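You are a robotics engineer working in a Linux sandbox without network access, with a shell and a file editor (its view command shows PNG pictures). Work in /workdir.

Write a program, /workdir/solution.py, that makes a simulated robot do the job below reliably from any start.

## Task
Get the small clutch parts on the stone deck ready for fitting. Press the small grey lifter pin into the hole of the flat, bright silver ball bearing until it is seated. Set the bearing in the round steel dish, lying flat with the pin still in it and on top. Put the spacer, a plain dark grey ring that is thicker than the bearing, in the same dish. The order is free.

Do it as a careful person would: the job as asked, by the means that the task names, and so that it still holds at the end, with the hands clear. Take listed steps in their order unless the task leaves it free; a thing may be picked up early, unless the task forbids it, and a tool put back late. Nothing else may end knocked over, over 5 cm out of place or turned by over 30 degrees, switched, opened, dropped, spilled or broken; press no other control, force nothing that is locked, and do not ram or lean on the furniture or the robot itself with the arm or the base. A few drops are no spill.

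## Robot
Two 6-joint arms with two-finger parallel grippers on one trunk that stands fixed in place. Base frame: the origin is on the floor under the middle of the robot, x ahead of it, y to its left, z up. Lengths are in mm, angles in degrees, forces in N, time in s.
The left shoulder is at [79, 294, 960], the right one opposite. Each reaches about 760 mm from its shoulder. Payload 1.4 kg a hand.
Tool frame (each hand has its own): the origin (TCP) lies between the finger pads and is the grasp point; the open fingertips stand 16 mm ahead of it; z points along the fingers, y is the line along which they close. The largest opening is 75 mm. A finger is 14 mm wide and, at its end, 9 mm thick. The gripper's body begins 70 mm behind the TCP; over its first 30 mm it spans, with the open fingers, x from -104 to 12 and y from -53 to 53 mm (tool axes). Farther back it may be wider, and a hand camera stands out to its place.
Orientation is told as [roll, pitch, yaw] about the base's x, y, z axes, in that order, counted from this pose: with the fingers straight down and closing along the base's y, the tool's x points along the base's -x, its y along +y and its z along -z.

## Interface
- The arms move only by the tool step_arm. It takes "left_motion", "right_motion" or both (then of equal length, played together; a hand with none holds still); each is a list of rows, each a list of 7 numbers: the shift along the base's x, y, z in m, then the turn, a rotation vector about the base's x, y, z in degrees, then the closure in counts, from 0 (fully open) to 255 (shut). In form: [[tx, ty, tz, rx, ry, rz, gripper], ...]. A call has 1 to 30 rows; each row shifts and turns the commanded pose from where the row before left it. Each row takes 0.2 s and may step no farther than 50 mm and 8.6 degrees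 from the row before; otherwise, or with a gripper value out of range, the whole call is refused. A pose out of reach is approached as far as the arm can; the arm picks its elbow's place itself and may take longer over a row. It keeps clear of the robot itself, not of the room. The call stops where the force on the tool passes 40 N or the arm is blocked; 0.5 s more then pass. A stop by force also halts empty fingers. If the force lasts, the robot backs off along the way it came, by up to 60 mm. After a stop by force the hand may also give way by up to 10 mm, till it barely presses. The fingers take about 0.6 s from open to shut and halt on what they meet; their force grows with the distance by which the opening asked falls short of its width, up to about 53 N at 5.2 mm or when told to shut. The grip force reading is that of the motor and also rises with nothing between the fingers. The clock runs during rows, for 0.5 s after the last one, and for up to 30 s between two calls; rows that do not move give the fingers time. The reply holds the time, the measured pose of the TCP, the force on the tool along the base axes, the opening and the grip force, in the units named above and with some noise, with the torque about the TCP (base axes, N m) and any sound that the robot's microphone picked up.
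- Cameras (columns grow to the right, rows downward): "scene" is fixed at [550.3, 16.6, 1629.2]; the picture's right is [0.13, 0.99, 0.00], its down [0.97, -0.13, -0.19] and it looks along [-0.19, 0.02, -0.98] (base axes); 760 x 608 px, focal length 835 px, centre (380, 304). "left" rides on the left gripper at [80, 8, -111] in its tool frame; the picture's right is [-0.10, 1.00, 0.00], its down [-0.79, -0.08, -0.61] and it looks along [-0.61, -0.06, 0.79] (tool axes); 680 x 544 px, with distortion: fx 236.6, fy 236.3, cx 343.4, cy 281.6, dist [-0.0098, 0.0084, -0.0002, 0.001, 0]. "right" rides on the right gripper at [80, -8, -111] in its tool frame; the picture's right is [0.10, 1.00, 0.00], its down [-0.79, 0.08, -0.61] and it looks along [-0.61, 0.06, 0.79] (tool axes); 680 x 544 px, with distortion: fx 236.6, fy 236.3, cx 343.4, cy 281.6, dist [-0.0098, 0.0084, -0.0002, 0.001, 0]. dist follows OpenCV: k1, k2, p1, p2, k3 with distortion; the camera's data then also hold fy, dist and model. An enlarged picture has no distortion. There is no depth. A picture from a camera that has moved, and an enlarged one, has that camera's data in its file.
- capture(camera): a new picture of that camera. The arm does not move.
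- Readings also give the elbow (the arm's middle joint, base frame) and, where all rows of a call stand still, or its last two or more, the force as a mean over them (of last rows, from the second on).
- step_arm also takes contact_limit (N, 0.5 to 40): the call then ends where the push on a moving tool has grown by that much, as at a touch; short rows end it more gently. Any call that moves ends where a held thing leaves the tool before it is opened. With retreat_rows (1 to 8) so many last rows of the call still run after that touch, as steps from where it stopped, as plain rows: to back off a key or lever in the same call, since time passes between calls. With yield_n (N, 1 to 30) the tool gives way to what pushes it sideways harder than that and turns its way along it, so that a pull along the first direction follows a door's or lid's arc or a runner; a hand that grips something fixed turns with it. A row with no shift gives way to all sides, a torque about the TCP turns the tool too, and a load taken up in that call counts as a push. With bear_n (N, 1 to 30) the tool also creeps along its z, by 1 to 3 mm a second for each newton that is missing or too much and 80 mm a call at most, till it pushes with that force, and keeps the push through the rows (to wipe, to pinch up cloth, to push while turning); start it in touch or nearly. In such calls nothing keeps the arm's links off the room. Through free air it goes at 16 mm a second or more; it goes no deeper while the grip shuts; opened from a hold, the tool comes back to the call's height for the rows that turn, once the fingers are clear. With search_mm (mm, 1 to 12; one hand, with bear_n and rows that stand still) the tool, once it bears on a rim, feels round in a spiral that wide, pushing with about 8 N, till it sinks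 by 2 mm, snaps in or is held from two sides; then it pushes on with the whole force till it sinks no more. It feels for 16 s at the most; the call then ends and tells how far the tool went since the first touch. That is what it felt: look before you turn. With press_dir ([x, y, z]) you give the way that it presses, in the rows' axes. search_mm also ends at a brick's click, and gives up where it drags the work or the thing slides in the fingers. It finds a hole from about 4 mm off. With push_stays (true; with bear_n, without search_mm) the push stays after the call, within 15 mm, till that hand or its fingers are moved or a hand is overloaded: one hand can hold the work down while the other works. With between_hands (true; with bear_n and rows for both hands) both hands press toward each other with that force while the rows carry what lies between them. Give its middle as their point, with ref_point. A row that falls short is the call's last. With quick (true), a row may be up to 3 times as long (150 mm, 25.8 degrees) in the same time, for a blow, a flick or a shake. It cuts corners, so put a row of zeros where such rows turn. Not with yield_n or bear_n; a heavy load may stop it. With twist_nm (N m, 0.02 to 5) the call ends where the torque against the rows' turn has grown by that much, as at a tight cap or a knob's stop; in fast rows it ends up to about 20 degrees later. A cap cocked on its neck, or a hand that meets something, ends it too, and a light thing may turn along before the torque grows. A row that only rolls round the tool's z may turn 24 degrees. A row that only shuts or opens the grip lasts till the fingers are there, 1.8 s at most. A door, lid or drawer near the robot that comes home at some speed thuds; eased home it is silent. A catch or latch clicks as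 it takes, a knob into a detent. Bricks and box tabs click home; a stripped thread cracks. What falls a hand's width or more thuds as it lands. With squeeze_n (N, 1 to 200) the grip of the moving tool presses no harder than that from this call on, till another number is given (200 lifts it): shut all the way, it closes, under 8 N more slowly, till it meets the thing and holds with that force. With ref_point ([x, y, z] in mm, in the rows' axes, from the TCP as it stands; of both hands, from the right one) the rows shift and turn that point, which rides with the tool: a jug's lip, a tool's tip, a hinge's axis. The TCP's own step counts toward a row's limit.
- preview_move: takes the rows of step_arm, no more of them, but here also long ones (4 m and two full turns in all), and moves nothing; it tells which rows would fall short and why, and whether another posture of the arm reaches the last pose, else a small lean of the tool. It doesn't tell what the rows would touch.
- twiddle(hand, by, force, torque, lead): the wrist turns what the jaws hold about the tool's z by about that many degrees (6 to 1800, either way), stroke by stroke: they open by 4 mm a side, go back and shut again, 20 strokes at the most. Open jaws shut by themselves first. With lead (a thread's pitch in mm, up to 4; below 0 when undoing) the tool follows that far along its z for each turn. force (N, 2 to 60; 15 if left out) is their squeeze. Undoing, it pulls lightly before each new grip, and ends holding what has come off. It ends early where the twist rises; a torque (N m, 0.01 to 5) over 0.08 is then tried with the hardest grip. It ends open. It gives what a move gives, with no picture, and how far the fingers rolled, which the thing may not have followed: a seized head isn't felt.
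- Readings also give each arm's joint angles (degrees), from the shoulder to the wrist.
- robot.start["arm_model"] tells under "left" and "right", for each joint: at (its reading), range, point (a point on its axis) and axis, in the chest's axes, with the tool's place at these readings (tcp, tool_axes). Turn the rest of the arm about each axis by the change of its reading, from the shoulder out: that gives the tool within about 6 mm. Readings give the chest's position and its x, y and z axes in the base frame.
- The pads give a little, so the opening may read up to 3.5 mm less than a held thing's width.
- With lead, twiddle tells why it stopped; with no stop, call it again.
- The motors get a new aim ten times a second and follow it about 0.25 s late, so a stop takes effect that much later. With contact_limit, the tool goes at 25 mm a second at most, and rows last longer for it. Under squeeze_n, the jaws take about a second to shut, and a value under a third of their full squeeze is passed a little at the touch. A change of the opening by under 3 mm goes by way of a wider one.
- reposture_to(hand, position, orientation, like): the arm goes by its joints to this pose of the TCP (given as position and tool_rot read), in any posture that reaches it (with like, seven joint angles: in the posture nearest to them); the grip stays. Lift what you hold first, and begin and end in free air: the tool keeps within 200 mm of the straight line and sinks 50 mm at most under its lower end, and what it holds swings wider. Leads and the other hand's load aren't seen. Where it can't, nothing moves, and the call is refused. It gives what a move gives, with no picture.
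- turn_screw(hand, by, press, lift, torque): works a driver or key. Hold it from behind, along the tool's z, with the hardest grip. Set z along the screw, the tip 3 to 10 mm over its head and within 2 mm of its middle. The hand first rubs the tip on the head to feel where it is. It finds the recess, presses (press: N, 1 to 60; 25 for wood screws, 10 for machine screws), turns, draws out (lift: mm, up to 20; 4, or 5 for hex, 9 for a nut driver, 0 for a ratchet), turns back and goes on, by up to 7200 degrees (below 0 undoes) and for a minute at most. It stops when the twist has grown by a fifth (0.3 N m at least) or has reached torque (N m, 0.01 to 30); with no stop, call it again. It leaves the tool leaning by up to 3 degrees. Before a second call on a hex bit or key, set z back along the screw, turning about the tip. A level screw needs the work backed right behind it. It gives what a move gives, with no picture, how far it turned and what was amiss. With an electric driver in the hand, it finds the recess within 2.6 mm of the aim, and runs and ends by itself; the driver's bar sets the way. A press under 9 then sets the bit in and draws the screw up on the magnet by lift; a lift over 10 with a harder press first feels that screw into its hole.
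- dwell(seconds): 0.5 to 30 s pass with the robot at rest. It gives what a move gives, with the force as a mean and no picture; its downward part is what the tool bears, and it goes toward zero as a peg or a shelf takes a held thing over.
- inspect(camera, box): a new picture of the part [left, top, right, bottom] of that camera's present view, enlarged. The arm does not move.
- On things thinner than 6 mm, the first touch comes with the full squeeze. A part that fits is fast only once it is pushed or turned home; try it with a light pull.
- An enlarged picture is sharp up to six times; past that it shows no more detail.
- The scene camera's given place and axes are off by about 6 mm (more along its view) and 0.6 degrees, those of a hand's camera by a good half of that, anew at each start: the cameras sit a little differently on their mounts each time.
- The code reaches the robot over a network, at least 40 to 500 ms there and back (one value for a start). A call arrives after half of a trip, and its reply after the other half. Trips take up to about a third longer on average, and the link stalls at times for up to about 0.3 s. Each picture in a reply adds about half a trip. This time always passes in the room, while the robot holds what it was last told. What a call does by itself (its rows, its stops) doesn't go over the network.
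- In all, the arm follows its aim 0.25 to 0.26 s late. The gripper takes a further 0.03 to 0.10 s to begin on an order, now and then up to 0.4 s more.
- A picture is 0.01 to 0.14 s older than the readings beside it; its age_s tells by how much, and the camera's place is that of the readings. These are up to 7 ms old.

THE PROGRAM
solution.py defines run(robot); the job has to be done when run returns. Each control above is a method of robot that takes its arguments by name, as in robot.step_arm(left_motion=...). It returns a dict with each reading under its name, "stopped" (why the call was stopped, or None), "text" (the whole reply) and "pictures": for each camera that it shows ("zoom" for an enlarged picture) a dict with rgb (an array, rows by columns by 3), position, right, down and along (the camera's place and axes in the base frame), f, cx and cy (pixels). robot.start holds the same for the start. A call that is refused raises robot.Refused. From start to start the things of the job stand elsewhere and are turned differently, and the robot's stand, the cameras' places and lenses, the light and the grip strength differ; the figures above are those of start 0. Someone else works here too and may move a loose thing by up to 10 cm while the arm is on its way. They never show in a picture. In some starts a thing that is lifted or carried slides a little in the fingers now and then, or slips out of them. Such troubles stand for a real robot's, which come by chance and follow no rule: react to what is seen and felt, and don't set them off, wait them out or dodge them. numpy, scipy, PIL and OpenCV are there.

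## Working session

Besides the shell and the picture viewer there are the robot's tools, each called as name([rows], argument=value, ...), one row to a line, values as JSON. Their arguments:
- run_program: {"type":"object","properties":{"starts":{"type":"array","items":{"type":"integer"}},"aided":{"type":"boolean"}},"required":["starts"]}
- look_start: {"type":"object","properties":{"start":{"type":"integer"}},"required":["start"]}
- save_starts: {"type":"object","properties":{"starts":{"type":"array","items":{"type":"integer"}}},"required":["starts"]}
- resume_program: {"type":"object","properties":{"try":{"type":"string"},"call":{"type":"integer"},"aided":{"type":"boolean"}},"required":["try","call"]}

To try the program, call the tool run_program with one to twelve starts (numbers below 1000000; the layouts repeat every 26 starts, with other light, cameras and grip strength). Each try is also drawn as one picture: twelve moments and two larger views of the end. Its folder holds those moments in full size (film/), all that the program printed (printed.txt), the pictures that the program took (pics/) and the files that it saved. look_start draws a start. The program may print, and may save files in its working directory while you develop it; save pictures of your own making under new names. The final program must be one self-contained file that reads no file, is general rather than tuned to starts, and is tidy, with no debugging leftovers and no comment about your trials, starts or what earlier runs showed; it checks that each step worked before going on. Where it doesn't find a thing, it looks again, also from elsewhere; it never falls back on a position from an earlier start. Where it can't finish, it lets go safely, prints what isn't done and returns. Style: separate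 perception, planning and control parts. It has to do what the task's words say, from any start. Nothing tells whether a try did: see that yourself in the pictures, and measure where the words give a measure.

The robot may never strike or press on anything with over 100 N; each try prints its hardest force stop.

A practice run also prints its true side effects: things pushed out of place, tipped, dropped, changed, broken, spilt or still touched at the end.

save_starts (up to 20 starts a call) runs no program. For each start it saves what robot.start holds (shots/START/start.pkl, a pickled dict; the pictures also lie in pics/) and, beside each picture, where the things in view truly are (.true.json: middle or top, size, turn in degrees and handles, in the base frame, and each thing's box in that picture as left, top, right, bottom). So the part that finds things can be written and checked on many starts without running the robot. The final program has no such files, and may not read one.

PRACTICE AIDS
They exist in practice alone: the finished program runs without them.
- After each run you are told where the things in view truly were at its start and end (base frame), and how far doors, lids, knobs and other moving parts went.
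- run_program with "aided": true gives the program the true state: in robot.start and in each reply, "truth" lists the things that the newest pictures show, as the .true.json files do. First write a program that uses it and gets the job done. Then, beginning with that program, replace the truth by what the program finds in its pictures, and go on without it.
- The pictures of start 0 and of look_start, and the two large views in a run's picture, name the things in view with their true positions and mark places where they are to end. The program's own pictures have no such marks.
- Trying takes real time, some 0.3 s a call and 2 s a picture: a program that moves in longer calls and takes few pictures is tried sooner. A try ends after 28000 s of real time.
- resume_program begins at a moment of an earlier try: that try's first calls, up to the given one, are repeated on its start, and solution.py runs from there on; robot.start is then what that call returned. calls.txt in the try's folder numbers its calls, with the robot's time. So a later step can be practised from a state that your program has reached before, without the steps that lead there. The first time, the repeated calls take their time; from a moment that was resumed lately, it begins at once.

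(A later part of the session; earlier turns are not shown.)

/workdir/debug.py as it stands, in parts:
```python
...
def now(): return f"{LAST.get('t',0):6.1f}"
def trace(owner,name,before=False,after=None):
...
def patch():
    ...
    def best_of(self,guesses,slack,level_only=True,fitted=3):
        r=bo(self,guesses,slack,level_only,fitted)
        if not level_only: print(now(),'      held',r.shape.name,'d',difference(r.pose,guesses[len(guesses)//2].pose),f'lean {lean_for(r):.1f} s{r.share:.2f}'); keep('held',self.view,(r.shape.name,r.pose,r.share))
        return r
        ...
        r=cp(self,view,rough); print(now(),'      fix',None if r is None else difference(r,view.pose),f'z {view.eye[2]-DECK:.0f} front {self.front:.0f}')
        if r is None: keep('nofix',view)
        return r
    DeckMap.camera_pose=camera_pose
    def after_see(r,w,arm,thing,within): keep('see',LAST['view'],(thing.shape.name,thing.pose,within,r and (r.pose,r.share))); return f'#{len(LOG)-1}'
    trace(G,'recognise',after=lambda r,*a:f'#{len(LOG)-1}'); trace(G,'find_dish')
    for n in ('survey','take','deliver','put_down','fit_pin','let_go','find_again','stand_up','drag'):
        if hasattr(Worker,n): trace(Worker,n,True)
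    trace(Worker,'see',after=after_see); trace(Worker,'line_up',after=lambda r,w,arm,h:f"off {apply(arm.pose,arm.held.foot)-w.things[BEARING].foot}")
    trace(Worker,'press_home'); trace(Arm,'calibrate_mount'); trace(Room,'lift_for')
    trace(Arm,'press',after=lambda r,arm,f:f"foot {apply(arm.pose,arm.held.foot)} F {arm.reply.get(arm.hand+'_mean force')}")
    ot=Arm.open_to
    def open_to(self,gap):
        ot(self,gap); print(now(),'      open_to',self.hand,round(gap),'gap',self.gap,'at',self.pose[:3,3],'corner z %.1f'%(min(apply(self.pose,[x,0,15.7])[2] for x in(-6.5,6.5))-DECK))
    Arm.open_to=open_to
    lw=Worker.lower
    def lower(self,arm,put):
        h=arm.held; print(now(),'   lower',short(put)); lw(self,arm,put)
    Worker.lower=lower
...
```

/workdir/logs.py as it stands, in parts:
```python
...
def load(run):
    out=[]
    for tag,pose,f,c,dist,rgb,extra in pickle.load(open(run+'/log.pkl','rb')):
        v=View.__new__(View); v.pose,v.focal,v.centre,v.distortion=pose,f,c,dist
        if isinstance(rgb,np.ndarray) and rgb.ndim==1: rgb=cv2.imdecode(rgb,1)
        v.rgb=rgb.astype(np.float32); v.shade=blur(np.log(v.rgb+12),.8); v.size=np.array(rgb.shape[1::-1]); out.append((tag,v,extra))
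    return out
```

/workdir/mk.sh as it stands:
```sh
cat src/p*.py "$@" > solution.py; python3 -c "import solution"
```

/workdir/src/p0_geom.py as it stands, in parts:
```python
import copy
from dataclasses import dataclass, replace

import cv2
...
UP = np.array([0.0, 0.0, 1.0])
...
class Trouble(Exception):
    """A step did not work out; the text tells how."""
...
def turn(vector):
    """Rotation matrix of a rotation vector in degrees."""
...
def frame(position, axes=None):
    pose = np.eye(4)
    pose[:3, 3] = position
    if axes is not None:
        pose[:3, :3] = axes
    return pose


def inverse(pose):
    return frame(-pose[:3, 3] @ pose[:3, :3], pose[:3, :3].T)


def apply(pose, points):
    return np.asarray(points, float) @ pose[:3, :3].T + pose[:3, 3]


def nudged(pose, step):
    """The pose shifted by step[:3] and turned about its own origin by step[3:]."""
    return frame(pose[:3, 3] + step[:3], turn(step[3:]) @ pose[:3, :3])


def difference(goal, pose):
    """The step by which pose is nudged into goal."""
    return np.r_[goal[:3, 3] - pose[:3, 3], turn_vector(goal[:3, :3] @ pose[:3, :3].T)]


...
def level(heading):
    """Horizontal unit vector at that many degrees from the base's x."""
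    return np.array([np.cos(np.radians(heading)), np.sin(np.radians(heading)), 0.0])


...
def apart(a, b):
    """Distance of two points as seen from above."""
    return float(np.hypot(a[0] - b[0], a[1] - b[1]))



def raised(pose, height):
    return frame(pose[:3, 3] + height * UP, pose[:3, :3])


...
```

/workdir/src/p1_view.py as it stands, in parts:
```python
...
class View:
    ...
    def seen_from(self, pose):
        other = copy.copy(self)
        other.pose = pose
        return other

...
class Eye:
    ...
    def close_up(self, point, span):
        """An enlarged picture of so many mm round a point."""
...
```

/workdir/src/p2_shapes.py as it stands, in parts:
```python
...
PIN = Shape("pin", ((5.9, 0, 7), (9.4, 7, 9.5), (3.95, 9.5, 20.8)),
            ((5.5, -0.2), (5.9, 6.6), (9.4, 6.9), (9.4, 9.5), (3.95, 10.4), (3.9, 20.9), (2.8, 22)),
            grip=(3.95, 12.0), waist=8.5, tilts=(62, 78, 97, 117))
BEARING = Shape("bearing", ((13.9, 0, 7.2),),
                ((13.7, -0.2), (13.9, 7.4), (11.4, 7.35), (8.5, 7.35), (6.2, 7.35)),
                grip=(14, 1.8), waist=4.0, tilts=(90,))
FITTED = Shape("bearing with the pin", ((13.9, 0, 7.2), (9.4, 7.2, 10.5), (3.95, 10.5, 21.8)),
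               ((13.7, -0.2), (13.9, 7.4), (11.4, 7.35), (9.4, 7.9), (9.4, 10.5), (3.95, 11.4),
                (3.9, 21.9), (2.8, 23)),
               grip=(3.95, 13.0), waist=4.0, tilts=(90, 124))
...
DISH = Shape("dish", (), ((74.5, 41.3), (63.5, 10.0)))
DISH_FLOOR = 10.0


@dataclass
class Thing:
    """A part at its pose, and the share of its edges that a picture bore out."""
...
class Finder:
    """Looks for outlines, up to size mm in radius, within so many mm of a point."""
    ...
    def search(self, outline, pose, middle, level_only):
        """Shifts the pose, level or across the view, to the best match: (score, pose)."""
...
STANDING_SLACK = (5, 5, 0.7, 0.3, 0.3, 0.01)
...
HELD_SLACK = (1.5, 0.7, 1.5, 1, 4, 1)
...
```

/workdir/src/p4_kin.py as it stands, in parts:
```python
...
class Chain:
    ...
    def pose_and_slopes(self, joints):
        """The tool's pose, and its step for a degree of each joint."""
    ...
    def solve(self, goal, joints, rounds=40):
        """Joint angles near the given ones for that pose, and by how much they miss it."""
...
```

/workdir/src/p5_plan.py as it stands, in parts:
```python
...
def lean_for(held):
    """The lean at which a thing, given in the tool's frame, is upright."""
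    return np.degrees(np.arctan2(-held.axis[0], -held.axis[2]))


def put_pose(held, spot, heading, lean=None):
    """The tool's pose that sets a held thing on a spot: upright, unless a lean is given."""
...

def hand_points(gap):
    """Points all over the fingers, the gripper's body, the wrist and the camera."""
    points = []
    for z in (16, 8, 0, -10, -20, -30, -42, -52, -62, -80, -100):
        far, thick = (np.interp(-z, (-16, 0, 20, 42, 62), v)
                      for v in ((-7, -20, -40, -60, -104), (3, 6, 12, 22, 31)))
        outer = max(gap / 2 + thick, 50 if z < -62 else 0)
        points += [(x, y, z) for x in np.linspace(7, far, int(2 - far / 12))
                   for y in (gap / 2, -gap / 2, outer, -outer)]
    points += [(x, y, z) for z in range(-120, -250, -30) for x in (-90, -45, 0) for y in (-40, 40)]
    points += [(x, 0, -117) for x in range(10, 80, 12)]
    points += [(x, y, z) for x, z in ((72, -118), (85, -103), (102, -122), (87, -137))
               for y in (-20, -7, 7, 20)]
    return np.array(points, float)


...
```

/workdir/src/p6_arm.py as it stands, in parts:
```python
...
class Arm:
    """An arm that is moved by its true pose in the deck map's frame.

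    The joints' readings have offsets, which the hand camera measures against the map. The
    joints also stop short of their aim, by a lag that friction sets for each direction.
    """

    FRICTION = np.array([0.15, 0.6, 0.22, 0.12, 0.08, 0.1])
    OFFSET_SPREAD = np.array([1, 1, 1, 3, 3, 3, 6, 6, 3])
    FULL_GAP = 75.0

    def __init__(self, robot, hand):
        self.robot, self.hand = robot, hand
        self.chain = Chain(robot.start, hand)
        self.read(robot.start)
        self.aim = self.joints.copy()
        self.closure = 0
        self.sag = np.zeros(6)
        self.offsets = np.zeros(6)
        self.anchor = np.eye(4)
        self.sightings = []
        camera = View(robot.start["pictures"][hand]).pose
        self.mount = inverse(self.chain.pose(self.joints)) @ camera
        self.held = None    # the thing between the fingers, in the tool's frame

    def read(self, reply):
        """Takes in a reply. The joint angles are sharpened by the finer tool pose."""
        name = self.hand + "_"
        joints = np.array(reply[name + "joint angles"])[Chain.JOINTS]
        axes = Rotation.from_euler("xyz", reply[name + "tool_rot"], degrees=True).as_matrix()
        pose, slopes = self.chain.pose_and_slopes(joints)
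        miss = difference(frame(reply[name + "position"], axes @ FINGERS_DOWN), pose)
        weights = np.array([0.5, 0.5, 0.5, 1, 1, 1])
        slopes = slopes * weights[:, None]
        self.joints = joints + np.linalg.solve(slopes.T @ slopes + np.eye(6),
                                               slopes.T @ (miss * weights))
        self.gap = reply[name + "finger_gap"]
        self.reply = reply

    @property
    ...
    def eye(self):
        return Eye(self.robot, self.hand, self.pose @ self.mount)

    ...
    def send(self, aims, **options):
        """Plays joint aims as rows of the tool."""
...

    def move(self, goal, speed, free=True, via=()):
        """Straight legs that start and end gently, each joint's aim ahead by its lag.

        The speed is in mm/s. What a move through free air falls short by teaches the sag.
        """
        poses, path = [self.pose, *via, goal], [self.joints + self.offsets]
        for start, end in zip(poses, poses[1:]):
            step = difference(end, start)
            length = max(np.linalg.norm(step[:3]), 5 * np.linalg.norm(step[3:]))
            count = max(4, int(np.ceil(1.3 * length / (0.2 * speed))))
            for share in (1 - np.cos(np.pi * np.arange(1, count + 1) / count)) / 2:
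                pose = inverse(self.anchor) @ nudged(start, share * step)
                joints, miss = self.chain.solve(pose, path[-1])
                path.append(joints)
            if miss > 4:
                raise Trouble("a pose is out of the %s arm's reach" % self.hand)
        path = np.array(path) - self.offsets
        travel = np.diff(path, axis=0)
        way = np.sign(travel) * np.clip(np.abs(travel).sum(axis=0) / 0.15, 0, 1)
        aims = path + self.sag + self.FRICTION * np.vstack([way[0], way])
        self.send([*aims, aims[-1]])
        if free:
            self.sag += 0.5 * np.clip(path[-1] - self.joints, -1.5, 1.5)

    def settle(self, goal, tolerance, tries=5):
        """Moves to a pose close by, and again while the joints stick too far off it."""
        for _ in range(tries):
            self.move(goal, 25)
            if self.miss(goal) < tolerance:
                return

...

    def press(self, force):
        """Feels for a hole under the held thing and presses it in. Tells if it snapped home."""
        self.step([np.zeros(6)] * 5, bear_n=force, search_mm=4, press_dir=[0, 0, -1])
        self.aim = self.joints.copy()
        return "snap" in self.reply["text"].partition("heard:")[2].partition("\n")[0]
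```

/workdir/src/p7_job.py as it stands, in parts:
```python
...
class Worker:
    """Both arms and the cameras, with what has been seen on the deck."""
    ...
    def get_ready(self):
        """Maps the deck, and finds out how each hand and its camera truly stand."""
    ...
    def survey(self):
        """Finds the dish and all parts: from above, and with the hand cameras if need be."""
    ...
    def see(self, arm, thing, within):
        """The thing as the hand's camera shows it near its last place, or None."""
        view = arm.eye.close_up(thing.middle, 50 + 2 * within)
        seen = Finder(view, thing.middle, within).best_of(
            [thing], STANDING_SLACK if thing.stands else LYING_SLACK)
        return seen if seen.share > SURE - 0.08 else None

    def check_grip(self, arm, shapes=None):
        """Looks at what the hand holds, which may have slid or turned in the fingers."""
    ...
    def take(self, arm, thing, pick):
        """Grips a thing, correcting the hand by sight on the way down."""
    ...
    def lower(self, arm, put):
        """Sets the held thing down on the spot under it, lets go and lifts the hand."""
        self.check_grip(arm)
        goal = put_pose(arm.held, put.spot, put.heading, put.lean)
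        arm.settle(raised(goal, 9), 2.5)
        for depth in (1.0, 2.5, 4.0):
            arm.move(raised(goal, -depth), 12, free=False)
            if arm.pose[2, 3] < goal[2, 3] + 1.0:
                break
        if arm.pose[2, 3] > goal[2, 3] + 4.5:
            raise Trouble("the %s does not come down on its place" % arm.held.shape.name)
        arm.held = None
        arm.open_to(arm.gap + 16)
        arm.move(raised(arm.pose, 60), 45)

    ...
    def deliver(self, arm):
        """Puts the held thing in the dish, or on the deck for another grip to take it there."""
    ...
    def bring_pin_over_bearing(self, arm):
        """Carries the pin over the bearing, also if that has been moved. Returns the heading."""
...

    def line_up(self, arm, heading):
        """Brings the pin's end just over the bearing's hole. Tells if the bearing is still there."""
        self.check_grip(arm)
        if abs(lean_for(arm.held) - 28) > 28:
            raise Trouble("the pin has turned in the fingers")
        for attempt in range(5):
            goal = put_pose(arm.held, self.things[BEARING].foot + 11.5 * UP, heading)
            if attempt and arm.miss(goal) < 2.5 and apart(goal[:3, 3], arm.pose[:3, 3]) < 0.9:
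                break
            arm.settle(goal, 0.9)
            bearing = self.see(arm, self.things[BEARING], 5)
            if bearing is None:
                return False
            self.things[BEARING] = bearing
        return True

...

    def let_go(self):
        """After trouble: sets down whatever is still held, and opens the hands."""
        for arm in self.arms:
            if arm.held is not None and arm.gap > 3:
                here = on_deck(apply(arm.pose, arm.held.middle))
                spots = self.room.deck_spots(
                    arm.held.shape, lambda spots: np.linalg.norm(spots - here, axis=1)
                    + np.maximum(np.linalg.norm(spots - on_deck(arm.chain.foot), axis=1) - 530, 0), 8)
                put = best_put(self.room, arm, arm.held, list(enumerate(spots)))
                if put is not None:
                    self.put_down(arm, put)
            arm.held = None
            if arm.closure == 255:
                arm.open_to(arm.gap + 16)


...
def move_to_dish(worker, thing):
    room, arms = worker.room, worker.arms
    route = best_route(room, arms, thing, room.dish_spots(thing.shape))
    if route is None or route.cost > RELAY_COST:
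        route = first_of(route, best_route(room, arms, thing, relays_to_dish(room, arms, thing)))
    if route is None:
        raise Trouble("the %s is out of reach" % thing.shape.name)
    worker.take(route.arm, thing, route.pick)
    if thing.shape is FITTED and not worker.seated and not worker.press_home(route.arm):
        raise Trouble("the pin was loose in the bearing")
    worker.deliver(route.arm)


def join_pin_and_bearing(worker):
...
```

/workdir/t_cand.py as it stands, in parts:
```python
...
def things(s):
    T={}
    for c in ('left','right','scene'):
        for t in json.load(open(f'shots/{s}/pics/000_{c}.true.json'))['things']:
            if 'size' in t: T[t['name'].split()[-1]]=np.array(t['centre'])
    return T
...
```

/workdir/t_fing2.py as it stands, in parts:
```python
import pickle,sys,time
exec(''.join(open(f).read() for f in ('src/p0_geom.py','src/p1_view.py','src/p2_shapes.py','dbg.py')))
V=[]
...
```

```bash
cd /workdir && grep -h "STIFF" runs/017_start[012]/printed.txt; grep -h "EXP\|!!" runs/017_start0/printed.txt | cut -c1-150
```

```text
 109.3 STIFF 0 pos [-1.1 -0.2 -0.6] aim-q [-0.1, 0.47, 0.22, -0.4, 0.09, -0.03] F [-2.4 -0.5  1.7]
 112.7 STIFF 3 pos [-1.  -0.3 -0.8] aim-q [-0.06, 0.84, 0.44, -0.93, 0.13, -0.03] F [-5.1 -0.8  3.3]
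 116.1 STIFF 6 pos [-0.7 -0.1 -1.3] aim-q [-0.07, 1.16, 0.7, -1.39, 0.12, -0.03] F [-4.6 -0.9  4.9]
 119.8 STIFF 9 pos [-0.3 -0.3 -1.4] aim-q [-0.07, 1.57, 0.75, -1.77, 0.1, -0.02] F [-3.3 -0.4  5.8]
 123.7 STIFF 12 pos [ 0.2 -1.  -1.7] aim-q [0.06, 1.97, 0.8, -2.1, 0.09, -0.01] F [-3.8 -0.4  7.3]
 127.9 STIFF 15 pos [ 0.9  0.3 -2.1] aim-q [-0.01, 2.35, 0.82, -2.31, 0.07, -0.03] F [-3.9 -1.2  8.5]
 113.7 STIFF 0 pos [-1.1 -0.5 -0. ] aim-q [0.05, 1.42, -1.38, 0.62, -0.17, 0.01] F [-3.6 -0.6  1.7]
 117.4 STIFF 3 pos [ 1.4  0.6 -0. ] aim-q [0.03, 1.18, -0.71, 0.07, -0.11, 0.11] F [-8.  -1.   1.5]
 121.0 STIFF 6 pos [ 2.   0.6 -0.2] aim-q [-0.06, 1.32, 0.09, -0.35, -0.14, 0.08] F [ 1.1 -0.3  2.8]
 124.9 STIFF 9 pos [ 1.4 -0.7 -0.5] aim-q [0.07, 1.58, 0.23, -0.95, -0.14, 0.06] F [1.6 0.2 3.9]
 129.1 STIFF 12 pos [ 2.   1.  -0.1] aim-q [0.03, 1.97, 0.19, -1.08, -0.14, 0.08] F [-0.3 -0.4  4.6]
 133.7 STIFF 15 pos [ 2.8  0.4 -0.8] aim-q [-0.07, 2.32, -0.05, -0.94, -0.11, 0.09] F [5.  0.2 5.8]
  84.2 STIFF 0 pos [-0.2 -0.8  0.6] aim-q [0.14, 0.71, 0.26, -0.31, 0.06, 0.06] F [0.2 0.  1.4]
  87.1 STIFF 3 pos [-0.1 -0.4  0.2] aim-q [0.17, 1.04, 0.3, -0.59, 0.07, 0.06] F [ 1.  -0.2  3.4]
  90.0 STIFF 6 pos [ 0.3 -0.4 -0.3] aim-q [0.12, 1.31, 0.41, -0.91, 0.05, 0.05] F [-1.  -0.4  4. ]
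  93.0 STIFF 9 pos [ 0.6 -0.5 -0.6] aim-q [0.13, 1.63, 0.47, -1.22, 0.05, 0.05] F [-2.5 -0.5  5.5]
  96.5 STIFF 12 pos [ 0.8 -0.2 -0.6] aim-q [0.11, 1.99, 0.52, -1.57, 0.04, 0.04] F [-4.5 -0.7  6.6]
 100.2 STIFF 15 pos [ 1.6 -0.5 -0.8] aim-q [0.12, 2.31, 0.58, -1.78, 0.04, 0.06] F [-3.7 -0.6  7.1]
 134.1 EXP start off [-1.2  1.  22.5] bearing [ 469.9 -123.1  720. ] s0.91 tilt 0.6 F [2.7, 2.2, -1.4] # 11
 143.0 EXP hover t10 e[0.8 0.5] off [-1.5  1.2 13.5] bearing [ 468.9 -123.5  719.7] s0.75 tilt 9.8 F [-3.4, -1.2, 1.1] # 12
 146.8 EXP dragged off [-1.7  0.4  7.8] bearing [ 470.4 -121.6  719.6] s0.69 tilt 10.8 F [-5.7, -2.3, 2.2] # 13
 151.8 EXP upright off [ 0.5 -0.2  7.4] bearing [ 473.4 -120.   719.9] s0.75 tilt 0.0 F [4.1, 1.7, -0.9] # 14
 154.8 EXP lifted off [ 0.2 -0.2 16.7] bearing [ 471.9 -120.3  720.5] s0.86 tilt 0.4 F [4.7, 2.5, -3.2] # 15
 162.6 EXP hover t15 e[-1.7  0. ] off [-5.   0.6 13. ] bearing [ 471.  -120.7  720.5] s0.67 tilt 15.3 F [3.4, 2.1, -1.5] # 16
 166.5 EXP dragged off [ 2.2 -0.2  8.7] bearing [ 471.2 -120.8  719.9] s0.73 tilt 14.7 F [-5.3, -2.3, 2.2] # 17
 172.3 EXP upright off [ 3.  -0.2  7.7] bearing [ 471.7 -119.3  719.9] s0.78 tilt 0.6 F [3.7, 1.1, 0.5] # 18
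 175.4 EXP lifted off [ 3.1 -0.1 18.2] bearing [ 472.1 -118.8  720.3] s0.91 tilt 0.5 F [0.8, 0.4, -3.2] # 19
 180.0 EXP hover t10 e[-1.8  0.2] off [-4.1  0.1 13.1] bearing [ 470.7 -119.6  719.7] s0.73 tilt 9.8 F [-2.5, -1.1, 2.8] # 20
 183.9 EXP dragged off [ 1.2 -0.1  8.7] bearing [ 472.1 -118.8  719.6] s0.74 tilt 9.5 F [-3.7, -1.0, 0.5] # 21
 188.3 EXP upright off [ 0.6 -0.2  6.9] bearing [ 472.4 -118.1  720.1] s0.75 tilt 0.1 F [4.5, 1.2, -1.3] # 22
 191.5 EXP lifted off [-8.  -0.8 15.1] bearing [ 477.1 -115.7  720.2] s0.43 tilt 0.5 F [0.2, 0.1, -2.3] # 23
 201.3 EXP hover t15 e[-1.4 -0.4] off [-4.3 -0.1 14. ] bearing [ 478.2 -116.1  720.2] s0.33 tilt 14.9 F [-4.6, -2.3, 0.5] # 25
 205.2 EXP dragged off [ 0.5 -0.   7.4] bearing [ 476.8 -116.4  719.7] s0.75 tilt 15.4 F [-7.0, -1.8, 1.6] # 26
 211.2 EXP upright off [ 0.4 -0.1  6.1] bearing [ 477.7 -114.8  719.7] s0.77 tilt 0.4 F [4.5, 1.3, -0.1] # 27
 214.2 EXP lifted off [-9.6 -0.9 15.4] bearing [ 484.8 -110.7  719.9] s0.41 tilt 0.9 F [-1.9, -1.5, -2.5] # 28
 220.5 EXP hover t10 e[-1.3  1.7] off [-7.8 -2.2 13.5] bearing [ 486.4 -106.5  719.9] s0.34 tilt 9.9 F [-1.2, -0.6, 1.4] # 29
 224.4 EXP dragged off [ 0.4 -0.1  6.8] bearing [ 483.7 -110.1  719.7] s0.76 tilt 10.2 F [-5.2, -1.7, 1.0] # 30
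 229.4 EXP upright off [ 0.2 -0.1  6.2] bearing [ 484.2 -108.   720. ] s0.76 tilt 0.7 F [4.3, 1.3, 0.4] # 31
 232.4 EXP lifted off [-8.4 -0.8 14.3] bearing [ 490.4 -105.   720.3] s0.41 tilt 1.2 F [-0.5, 0.2, -2.9] # 32
 240.1 EXP hover t15 e[0.8 0.4] off [-5.7 -0.1 13.6] bearing [ 493.  -103.3  720.4] s0.34 tilt 15.1 F [-3.6, -1.5, 1.3] # 33
 244.0 EXP dragged off [ 0.5 -0.   7.7] bearing [ 492.6 -103.8  719.7] s0.75 tilt 15.3 F [-5.6, -3.2, 1.1] # 34
 249.8 EXP upright off [ 0.3 -0.1  6.1] bearing [ 493.7 -102.9  719.9] s0.76 tilt 0.7 F [4.0, 1.6, 0.3] # 35
 252.9 EXP lifted off [-9.  -0.9 14.8] bearing [501.  -98.8 720.2] s0.41 tilt 0.8 F [-0.2, 0.0, -2.3] # 36
 261.5 EXP hover t10 e[0.9 1.4] off [-7.2 -0.9 13.6] bearing [506.1 -94.9 720.3] s0.34 tilt 9.8 F [-3.9, -1.8, 1.0] # 38
 265.4 EXP dragged off [ 0.4 -0.   6.6] bearing [503.8 -96.9 719.7] s0.75 tilt 10.1 F [-5.7, -2.4, 0.6] # 39
 270.1 EXP upright off [ 0.  -0.1  6.3] bearing [505.2 -94.8 719.8] s0.76 tilt 0.2 F [5.6, 2.0, -1.0] # 40
 273.2 EXP lifted off [-9.  -0.9 14.7] bearing [512.3 -91.3 720. ] s0.44 tilt 0.7 F [0.5, 0.2, -2.3] # 41
 280.9 EXP hover t15 e[ 1.8 -0.6] off [-3.7 -0.1 10.3] bearing [513.1 -91.4 720. ] s0.34 tilt 15.2 F [5.9, 4.0, -0.8] # 42
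 284.6 EXP dragged off [ 0.1 -0.   7.4] bearing [518.3 -89.8 719.6] s0.74 tilt 14.8 F [-6.1, -2.2, 0.3] # 43
 290.5 EXP upright off [-0.  -0.1  6.8] bearing [518.6 -87.9 720. ] s0.76 tilt 0.2 F [5.1, 1.4, -1.6] # 44
 293.6 EXP lifted off [-10.1  -0.9  16. ] bearing [526.  -84.7 720.3] s0.41 tilt 0.1 F [1.1, 0.1, -2.9] # 45
 300.3 EXP hover t10 e[ 1.7 -0.8] off [-5.7 -0.5 14.3] bearing [531.  -83.2 720.4] s0.30 tilt 10.0 F [-2.7, -1.1, 1.4] # 46
 304.4 EXP dragged off [ 0.3 -0.   7. ] bearing [531.3 -83.8 719.7] s0.73 tilt 9.9 F [-7.4, -3.4, 0.9] # 47
 308.8 EXP upright off [-0.  -0.1  6.5] bearing [532.4 -81.1 719.8] s0.77 tilt 0.1 F [3.7, 2.1, 0.1] # 48
 311.9 EXP lifted off [-7.4 -0.7 13.2] bearing [537.  -78.9 720.3] s0.45 tilt 0.7 F [0.0, -0.6, -3.1] # 49
 322.0 EXP hover t15 e[1.1 0.6] off [ 2.9 -0.1 10.9] bearing [529.9 -80.2 720.1] s0.37 tilt 15.3 F [-9.7, -3.4, -0.6] # 51
 325.7 EXP dragged off [ 7.1  0.2 18.9] bearing [545.3 -74.1 720.2] s0.27 tilt 12.3 F [-9.8, -4.0, 2.4] # 52
 330.7 EXP upright off [17.2  1.   7.9] bearing [527.8 -81.5 719.9] s0.46 tilt 0.6 F [4.8, 2.0, 0.2] # 53
 333.8 EXP lifted off [14.1  0.9 18.7] bearing [529.7 -81.3 720.2] s0.96 tilt 0.4 F [4.4, 1.4, -3.5] # 54
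 340.7 EXP hover t10 e[-0.1  1.9] off [-2.8  2.4 14.8] bearing [529.1 -83.1 719.6] s0.77 tilt 10.3 F [-6.9, -2.5, 0.6] # 55
 344.9 EXP dragged off [-3.2  1.4  8.3] bearing [532.6 -80.6 719.2] s0.69 tilt 10.4 F [-7.7, -2.2, 2.4] # 56
 349.6 EXP upright off [-2.3  1.1  8.2] bearing [532.7 -78.6 719.4] s0.74 tilt 0.3 F [3.8, 1.8, 0.8] # 57
 352.7 EXP lifted off [-5.3  0.9 14.7] bearing [533.  -78.4 719.9] s0.78 tilt 0.7 F [0.9, 0.6, -2.1] # 58
 360.6 EXP hover t15 e[ 1.  -0.5] off [-4.6  1.  10.9] bearing [534.4 -79.  720.3] s0.65 tilt 15.1 F [8.2, 4.1, -1.5] # 59
 364.2 EXP dragged off [ 3.6  0.8 11.3] bearing [536.5 -79.  719.7] s0.75 tilt 14.7 F [-9.9, -3.6, 0.9] # 60
 370.1 EXP upright off [8.5 0.7 9.8] bearing [531.7 -79.  719.5] s0.89 tilt 0.7 F [3.8, 1.0, -0.2] # 61
 373.2 EXP lifted off [ 4.6  0.6 18.7] bearing [532.1 -79.  720.1] s0.92 tilt 0.5 F [-0.1, -0.8, -2.2] # 62
 382.3 EXP hover t10 e[-0.6 -0.1] off [-4.1  0.8 13.9] bearing [530.8 -79.3 719.7] s0.69 tilt 10.2 F [-5.6, -3.1, 1.0] # 64
 386.2 EXP dragged off [-0.1 -0.1  9.9] bearing [532.5 -78.6 719.4] s0.72 tilt 10.2 F [-8.0, -4.1, 1.7] # 65
 390.9 EXP upright off [-0.9 -0.1  9.1] bearing [533.9 -76.6 719.6] s0.73 tilt 0.2 F [4.9, 2.2, 0.3] # 66
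 394.0 EXP lifted off [-7.8 -0.7 15.8] bearing [537.7 -74.  719.7] s0.43 tilt 0.5 F [0.0, 0.0, -3.3] # 67
 402.2 EXP hover t15 e[0.7 1.1] off [-3.1 -0.7 14.7] bearing [540.9 -69.7 720.1] s0.53 tilt 14.3 F [2.5, 1.6, 0.8] # 68
```

```bash
cd /workdir && cat > t_k.py <<'E'
import pickle,numpy as np
np.set_printoptions(precision=3,suppress=True,linewidth=170)
for s in (0,1,2):
    D=pickle.load(open(f'runs/017_start{s}/stiff.pkl','rb'))
    E=np.array([d[1]-d[2] for d in D]); T=[]
    for d,aim,q,F,M,S in D:
        J=S.copy(); J[:3]*=180/np.pi/1000   # m/rad ; axes
        T.append(-J.T@np.r_[F,M])
    T=np.array(T)
    print(s); print(np.c_[E,T])
    print('K Nm/deg',[round(np.polyfit(E[:,j],T[:,j],1)[0],3) for j in range(6)])
E
python3 t_k.py
```

```text
0
[[-0.098  0.471  0.215 -0.404  0.093 -0.028  0.12   0.234 -0.545 -0.468  0.037 -0.04 ]
 [-0.061  0.839  0.436 -0.934  0.127 -0.025  0.101  0.346 -1.248 -1.013 -0.013  0.033]
 [-0.068  1.164  0.702 -1.388  0.119 -0.031  0.123  0.972 -0.807 -0.942  0.001  0.063]
 [-0.066  1.575  0.751 -1.773  0.099 -0.019  0.029  1.673  0.004 -0.538  0.039  0.002]
 [ 0.056  1.967  0.8   -2.096  0.087 -0.006  0.057  2.13   0.091 -0.638  0.025 -0.041]
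 [-0.014  2.346  0.823 -2.308  0.074 -0.033  0.249  2.567  0.284 -0.633 -0.085  0.129]]
K Nm/deg [np.float64(-0.01), np.float64(1.346), np.float64(1.563), np.float64(-0.032), np.float64(0.635), np.float64(-4.615)]
1
[[ 0.045  1.422 -1.384  0.617 -0.17   0.012  0.125  0.214 -0.521 -0.749  0.011  0.034]
 [ 0.025  1.178 -0.705  0.067 -0.112  0.109  0.129 -0.838 -1.854 -1.784 -0.016  0.097]
 [-0.064  1.319  0.086 -0.351 -0.139  0.075  0.221  1.655  1.048  0.31  -0.032  0.008]
 [ 0.072  1.581  0.228 -0.95  -0.138  0.057 -0.028  2.426  1.565  0.511  0.028 -0.04 ]
 [ 0.026  1.967  0.195 -1.085 -0.142  0.083  0.167  2.356  1.173  0.061 -0.017  0.041]
 [-0.069  2.321 -0.045 -0.937 -0.111  0.091  0.115  4.157  3.115  1.427 -0.052  0.024]]
K Nm/deg [np.float64(-0.879), np.float64(3.576), np.float64(1.829), np.float64(-1.162), np.float64(-0.764), np.float64(0.56)]
2
[[ 0.14   0.708  0.259 -0.308  0.06   0.059  0.019  0.698  0.425  0.085  0.017 -0.019]
 [ 0.17   1.042  0.302 -0.59   0.066  0.06   0.119  1.796  1.213  0.331 -0.024  0.031]
 [ 0.124  1.306  0.415 -0.914  0.049  0.047  0.153  1.642  0.613 -0.159 -0.024  0.028]
 [ 0.134  1.629  0.467 -1.219  0.051  0.054  0.1    2.078  0.497 -0.425 -0.048  0.025]
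 [ 0.114  1.994  0.516 -1.568  0.038  0.045  0.084  2.193  0.076 -0.839 -0.041  0.051]
 [ 0.122  2.311  0.579 -1.782  0.037  0.057  0.103  2.521  0.423 -0.684 -0.033  0.013]]
K Nm/deg [np.float64(-0.01), np.float64(0.959), np.float64(-1.65), np.float64(0.73), np.float64(1.017), np.float64(-2.493)]
```

```bash
cd /workdir && cat >> t_k.py <<'E'
print()
for s in (0,1,2):
    D=pickle.load(open(f'runs/017_start{s}/stiff.pkl','rb'))
    for Kw in (10,):
        K=np.array([80,80,80,Kw,10,10])*np.pi/180
        for d,aim,q,F,M,S in D:
            J=S.copy(); J[:3]*=180/np.pi/1000
            W=-np.linalg.solve(J.T,K*(aim-q)); print(s,d,'pred',W,'read',F,M)
        C=J@np.diag(1/(K*180/np.pi))@J.T
        print('C z (mm/N, deg/N)',C[:3,2]*1000,np.degrees(C[3:,2]),'dq/N',J[2]/K)
E
python3 t_k.py | tail -22
```

```text
0 0 pred [-0.196  0.269  2.015 -0.13   0.132 -0.008] read [-1.98 -1.37  1.74] [0.07, 0.04, -0.03]
0 3 pred [ 0.271  0.379  3.735 -0.261  0.405 -0.   ] read [-4.32 -2.74  3.33] [0.01, 0.0, 0.0]
0 6 pred [ 1.083  0.868  5.288 -0.466  0.743  0.001] read [-3.86 -2.64  4.91] [-0.04, 0.12, 0.04]
0 9 pred [ 0.158  0.342  6.972 -0.434  0.663 -0.004] read [-2.82 -1.69  5.85] [-0.03, 0.1, 0.0]
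0 12 pred [-0.529 -0.516  8.559 -0.339  0.616  0.003] read [-3.32 -1.91  7.35] [-0.07, 0.15, -0.05]
0 15 pred [-1.697 -0.881 10.032 -0.311  0.458 -0.016] read [-3.12 -2.65  8.54] [-0.13, 0.15, 0.08]
C z (mm/N, deg/N) [3.244 1.916 3.34 ] [ 0.428 -0.702 -0.001] dq/N [ 0.    -0.302 -0.177 -0.343 -0.029  0.014]
1 0 pred [-33.548 -26.629   1.396   6.23   -7.982   0.109] read [-2.66 -2.42  1.74] [0.03, 0.04, 0.03]
1 3 pred [-21.008 -16.754   1.804   3.835  -4.904   0.084] read [-6.11 -5.21  1.46] [0.02, 0.0, 0.06]
1 6 pred [-9.049 -6.957  3.202  1.453 -1.935  0.023] read [1.1  0.36 2.76] [-0.05, 0.12, 0.01]
1 9 pred [-8.056 -6.566  4.204  1.247 -1.582  0.024] read [1.21 1.05 3.93] [-0.05, 0.11, -0.02]
1 12 pred [-11.613  -9.287   5.085   1.833  -2.351   0.036] read [-0.06 -0.5   4.59] [-0.07, 0.14, 0.04]
1 15 pred [-18.558 -14.46    5.604   3.047  -3.964   0.053] read [4.1  2.9  5.75] [-0.1, 0.09, 0.03]
C z (mm/N, deg/N) [3.271 2.563 5.626] [ 0.621 -0.791 -0.005] dq/N [ 0.    -0.404 -0.224 -0.378  0.003  0.004]
2 0 pred [-0.657 -0.662  2.325  0.079  0.009  0.023] read [0.21 0.05 1.42] [0.01, 0.05, -0.01]
2 3 pred [-1.678 -1.089  3.426  0.141 -0.131  0.025] read [1.06 0.04 3.43] [-0.02, 0.1, 0.03]
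2 6 pred [-1.729 -0.955  4.398  0.082 -0.035  0.017] read [-0.87 -0.64  4.05] [-0.02, 0.14, 0.02]
2 9 pred [-2.61  -1.272  5.487  0.12  -0.136  0.018] read [-2.34 -0.97  5.55] [-0.06, 0.12, 0.0]
2 12 pred [-3.743 -1.579  6.712  0.154 -0.28   0.013] read [-4.24 -1.6   6.62] [-0.06, 0.12, 0.02]
2 15 pred [-4.543 -1.864  7.754  0.188 -0.374  0.016] read [-3.52 -1.34  7.07] [-0.06, 0.18, -0.01]
C z (mm/N, deg/N) [3.675 1.206 4.328] [ 0.275 -0.832 -0.003] dq/N [ 0.    -0.353 -0.199 -0.324 -0.002  0.004]
```

```bash
cd /workdir && python3 - <<'E'
p='src/p6_arm.py'; s=open(p).read()
old=s[s.index("    def move(self, goal, speed, free=True, via=()):"):s.index("    def settle(")]
new='''    def follow(self, legs, speed):
        """Straight legs (pose, downward push in N) that start and end gently, at so many mm/s.

        Each joint's aim is ahead by its lag, and by the give with which it makes the push.
        Returns by how much the joints fall short at the end.
        """
        start, path, pushes = self.pose, [self.joints + self.offsets], [self.push]
        for goal, push in legs:
            step = difference(goal, start)
            length = max(np.linalg.norm(step[:3]), 5 * np.linalg.norm(step[3:]))
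            count = int(max(4, 1 + 1.3 * length / (0.2 * speed), abs(push - pushes[-1])))
            shares = (1 - np.cos(np.pi * np.arange(1, count + 1) / count)) / 2
            for share in shares:
                pose = inverse(self.anchor) @ nudged(start, share * step)
                joints, miss = self.chain.solve(pose, path[-1])
                path.append(joints)
            if miss > 4:
                raise Trouble("a pose is out of the %s arm's reach" % self.hand)
            start = goal
            pushes += list(pushes[-1] + shares * (push - pushes[-1]))
        rises = np.array([self.chain.pose_and_slopes(joints)[1][2] for joints in path])
        path = np.array(path) - self.offsets
        travel = np.diff(path, axis=0)
        way = np.sign(travel) * np.clip(np.abs(travel).sum(axis=0) / 0.15, 0, 1)
        aims = (path + self.sag + self.FRICTION * np.vstack([way[0], way])
                - np.array(pushes)[:, None] * rises * self.GIVE)
        self.send([*aims, aims[-1]])
        self.push = pushes[-1]
        return path[-1] - self.joints

    def move(self, goal, speed):
        """A move through free air. What it falls short by teaches the sag."""
        self.sag += 0.5 * np.clip(self.follow([(goal, 0)], speed), -1.5, 1.5)

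'''
s=s.replace(old,new)
s=s[:s.index("    def press(self, force):")].rstrip()+"\n"
s=s.replace("    OFFSET_SPREAD =","    GIVE = 3.28 / np.array([80, 80, 80, 10, 10, 10])    # degrees for 1 N on a lever of 1 mm a degree\n    OFFSET_SPREAD =")
s=s.replace("        self.read(robot.start)\n","        self.heard_snap = False\n        self.read(robot.start)\n")
s=s.replace("        self.closure = 0\n","        self.closure = 0\n        self.push = 0.0\n")
s=s.replace("        self.reply = reply\n","        self.heard_snap |= bool(re.search(\"heard:.*snap\", reply.get(\"text\", \"\")))\n        self.reply = reply\n")
s=s.replace("            self.aim = self.joints.copy()\n        return stopped","            self.aim, self.push = self.joints.copy(), 0.0\n        return stopped")
open(p,'w').write(s)
p='src/p0_geom.py'; s=open(p).read(); s=s.replace("import copy\n","import copy\nimport re\n"); open(p,'w').write(s)

p='src/p5_plan.py'; s=open(p).read()
s=s.replace('''def hand_points(gap):''','''def tipped_pose(held, bearing, heading, ahead, height, tip):
    """The tool's pose with the pin's end that high over the bearing's top, and tipped.

    The pin is tipped about the edge of its end, and lies ahead of the hole toward that edge.
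    """
    way = level(heading) * (-1 if lean_for(held) < 38 else 1)
    spot = bearing.foot + ahead * way + (BEARING_TOP + height) * UP
    edge = spot + PIN.solids[0][0] * way
    return frame(edge, turn(tip * np.cross(UP, way))) @ frame(-edge) @ put_pose(held, spot, heading)


def hand_points(gap):''')
open(p,'w').write(s)
p='src/p2_shapes.py'; s=open(p).read(); s=s.replace("DISH_FLOOR = 10.0\n","DISH_FLOOR = 10.0\nBEARING_TOP = 8.0\n"); open(p,'w').write(s)

p='src/p7_job.py'; s=open(p).read()
s=s.replace("arm.move(raised(goal, -depth), 12, free=False)","arm.follow([(raised(goal, -depth), 0)], 12)")
old=s[s.index("    def line_up(self, arm, heading):"):s.index("    def let_go(self):")]
new='''    def work_in(self, arm, heading):
        """Slides the tipped pin over the hole until its low edge catches, and rights it.

        Tells whether the pin then stands in the mouth of the hole.
        """
        def pose(ahead, height, tip):
            return tipped_pose(arm.held, self.things[BEARING], heading, ahead, height, tip)

        def look():
            bearing = self.see(arm, self.things[BEARING], 6)
            self.things[BEARING] = bearing or self.things[BEARING]
            return bearing is not None

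        self.check_grip(arm)
        if abs(lean_for(arm.held) - 28) > 28:
            raise Trouble("the pin has turned in the fingers")
        for _ in range(3):
            arm.settle(pose(-4, 3.5, 9), 1.5, 3)
            if not look():
                return False
            if apart(pose(-4, 3.5, 9)[:3, 3], arm.pose[:3, 3]) < 1.8:
                break
        arm.follow([(pose(-4, -1, 9), 0), (pose(-4, -1, 9), 3), (pose(4, -2, 9), 3),
                    (pose(3, -2, 3), 3.5), (pose(1, -2, 0), 4)], 10)
        return not look() or apart(apply(arm.pose, arm.held.foot), self.things[BEARING].foot) < 2

    def press_home(self, arm):
        """Presses the held pin down, harder each time, until it snaps into its seat."""
        for force in (8, 12, 17, 24):
            if not arm.heard_snap:
                arm.follow([(raised(arm.pose, -2), force), (raised(arm.pose, -3), force)], 10)

    def lifts_bearing(self, arm):
        """Lifts the pin, and tells whether the bearing comes along."""
        arm.follow([(arm.pose, 0), (raised(arm.pose, 20), 0)], 25)
        view = arm.eye.close_up(apply(arm.pose, arm.held.foot), 75)
        left = Finder(view, self.things[BEARING].middle, 6).best_of([self.things[BEARING]], STANDING_SLACK)
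        fitted = Thing(FITTED, arm.held.pose @ frame(-UP))
        fitted = Finder(view.seen_from(arm.mount), fitted.middle, 8).best_of([fitted], HELD_SLACK, False)
        if fitted.share < left.share:
            return False
        arm.held = fitted
        del self.things[BEARING]
        return True

    def fit_pin(self, route):
        arm = route.arm
        self.take(arm, self.things[PIN], route.pick)
        for _ in range(8):
            if self.work_in(arm, self.bring_pin_over_bearing(arm)):
                self.press_home(arm)
            if self.lifts_bearing(arm):
                self.seated = arm.heard_snap
                return self.deliver(arm)
        raise Trouble("the pin does not go into the bearing")

'''
s=s.replace(old,new)
s=s.replace('''    if thing.shape is FITTED and not worker.seated and not worker.press_home(route.arm):
        raise Trouble("the pin was loose in the bearing")
''','')
open(p,'w').write(s)
p='debug.py'; s=open(p).read()
old=s[s.index("; trace(Worker,'line_up'"):s.index("    ot=Arm.open_to")]
s=s.replace(old,'''
    trace(Worker,'work_in',after=lambda r,w,arm,h:f"off {(apply(arm.pose,arm.held.foot)-w.things[BEARING].foot)@turn([0,0,h])}")
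    trace(Worker,'lifts_bearing'); trace(Arm,'calibrate_mount')
    fo=Arm.follow
    def follow(self,legs,speed):
        r=fo(self,legs,speed)
        if legs[-1][1]: print(now(),'      pushed',legs[-1][1],'foot',apply(self.pose,self.held.foot) if self.held else None,'miss',difference(self.pose,legs[-1][0]),'F',self.reply[self.hand+'_wrist_force'])
        return r
    Arm.follow=follow
''')
open(p,'w').write(s)
E
cat > exp4.py <<'E'


def _run(robot):
    w=Worker(robot); w.get_ready()
    for k in range(3):
        try:
            w.survey()
            if FITTED in w.things: break
            w.deliver=lambda arm: (_ for _ in ()).throw(SystemExit)
            join_pin_and_bearing(w)
        except Trouble as t: print('Trouble',t); w.let_go()
        except SystemExit: return
E
sh mk.sh debug.py exp4.py
```

```text
(no output)
```

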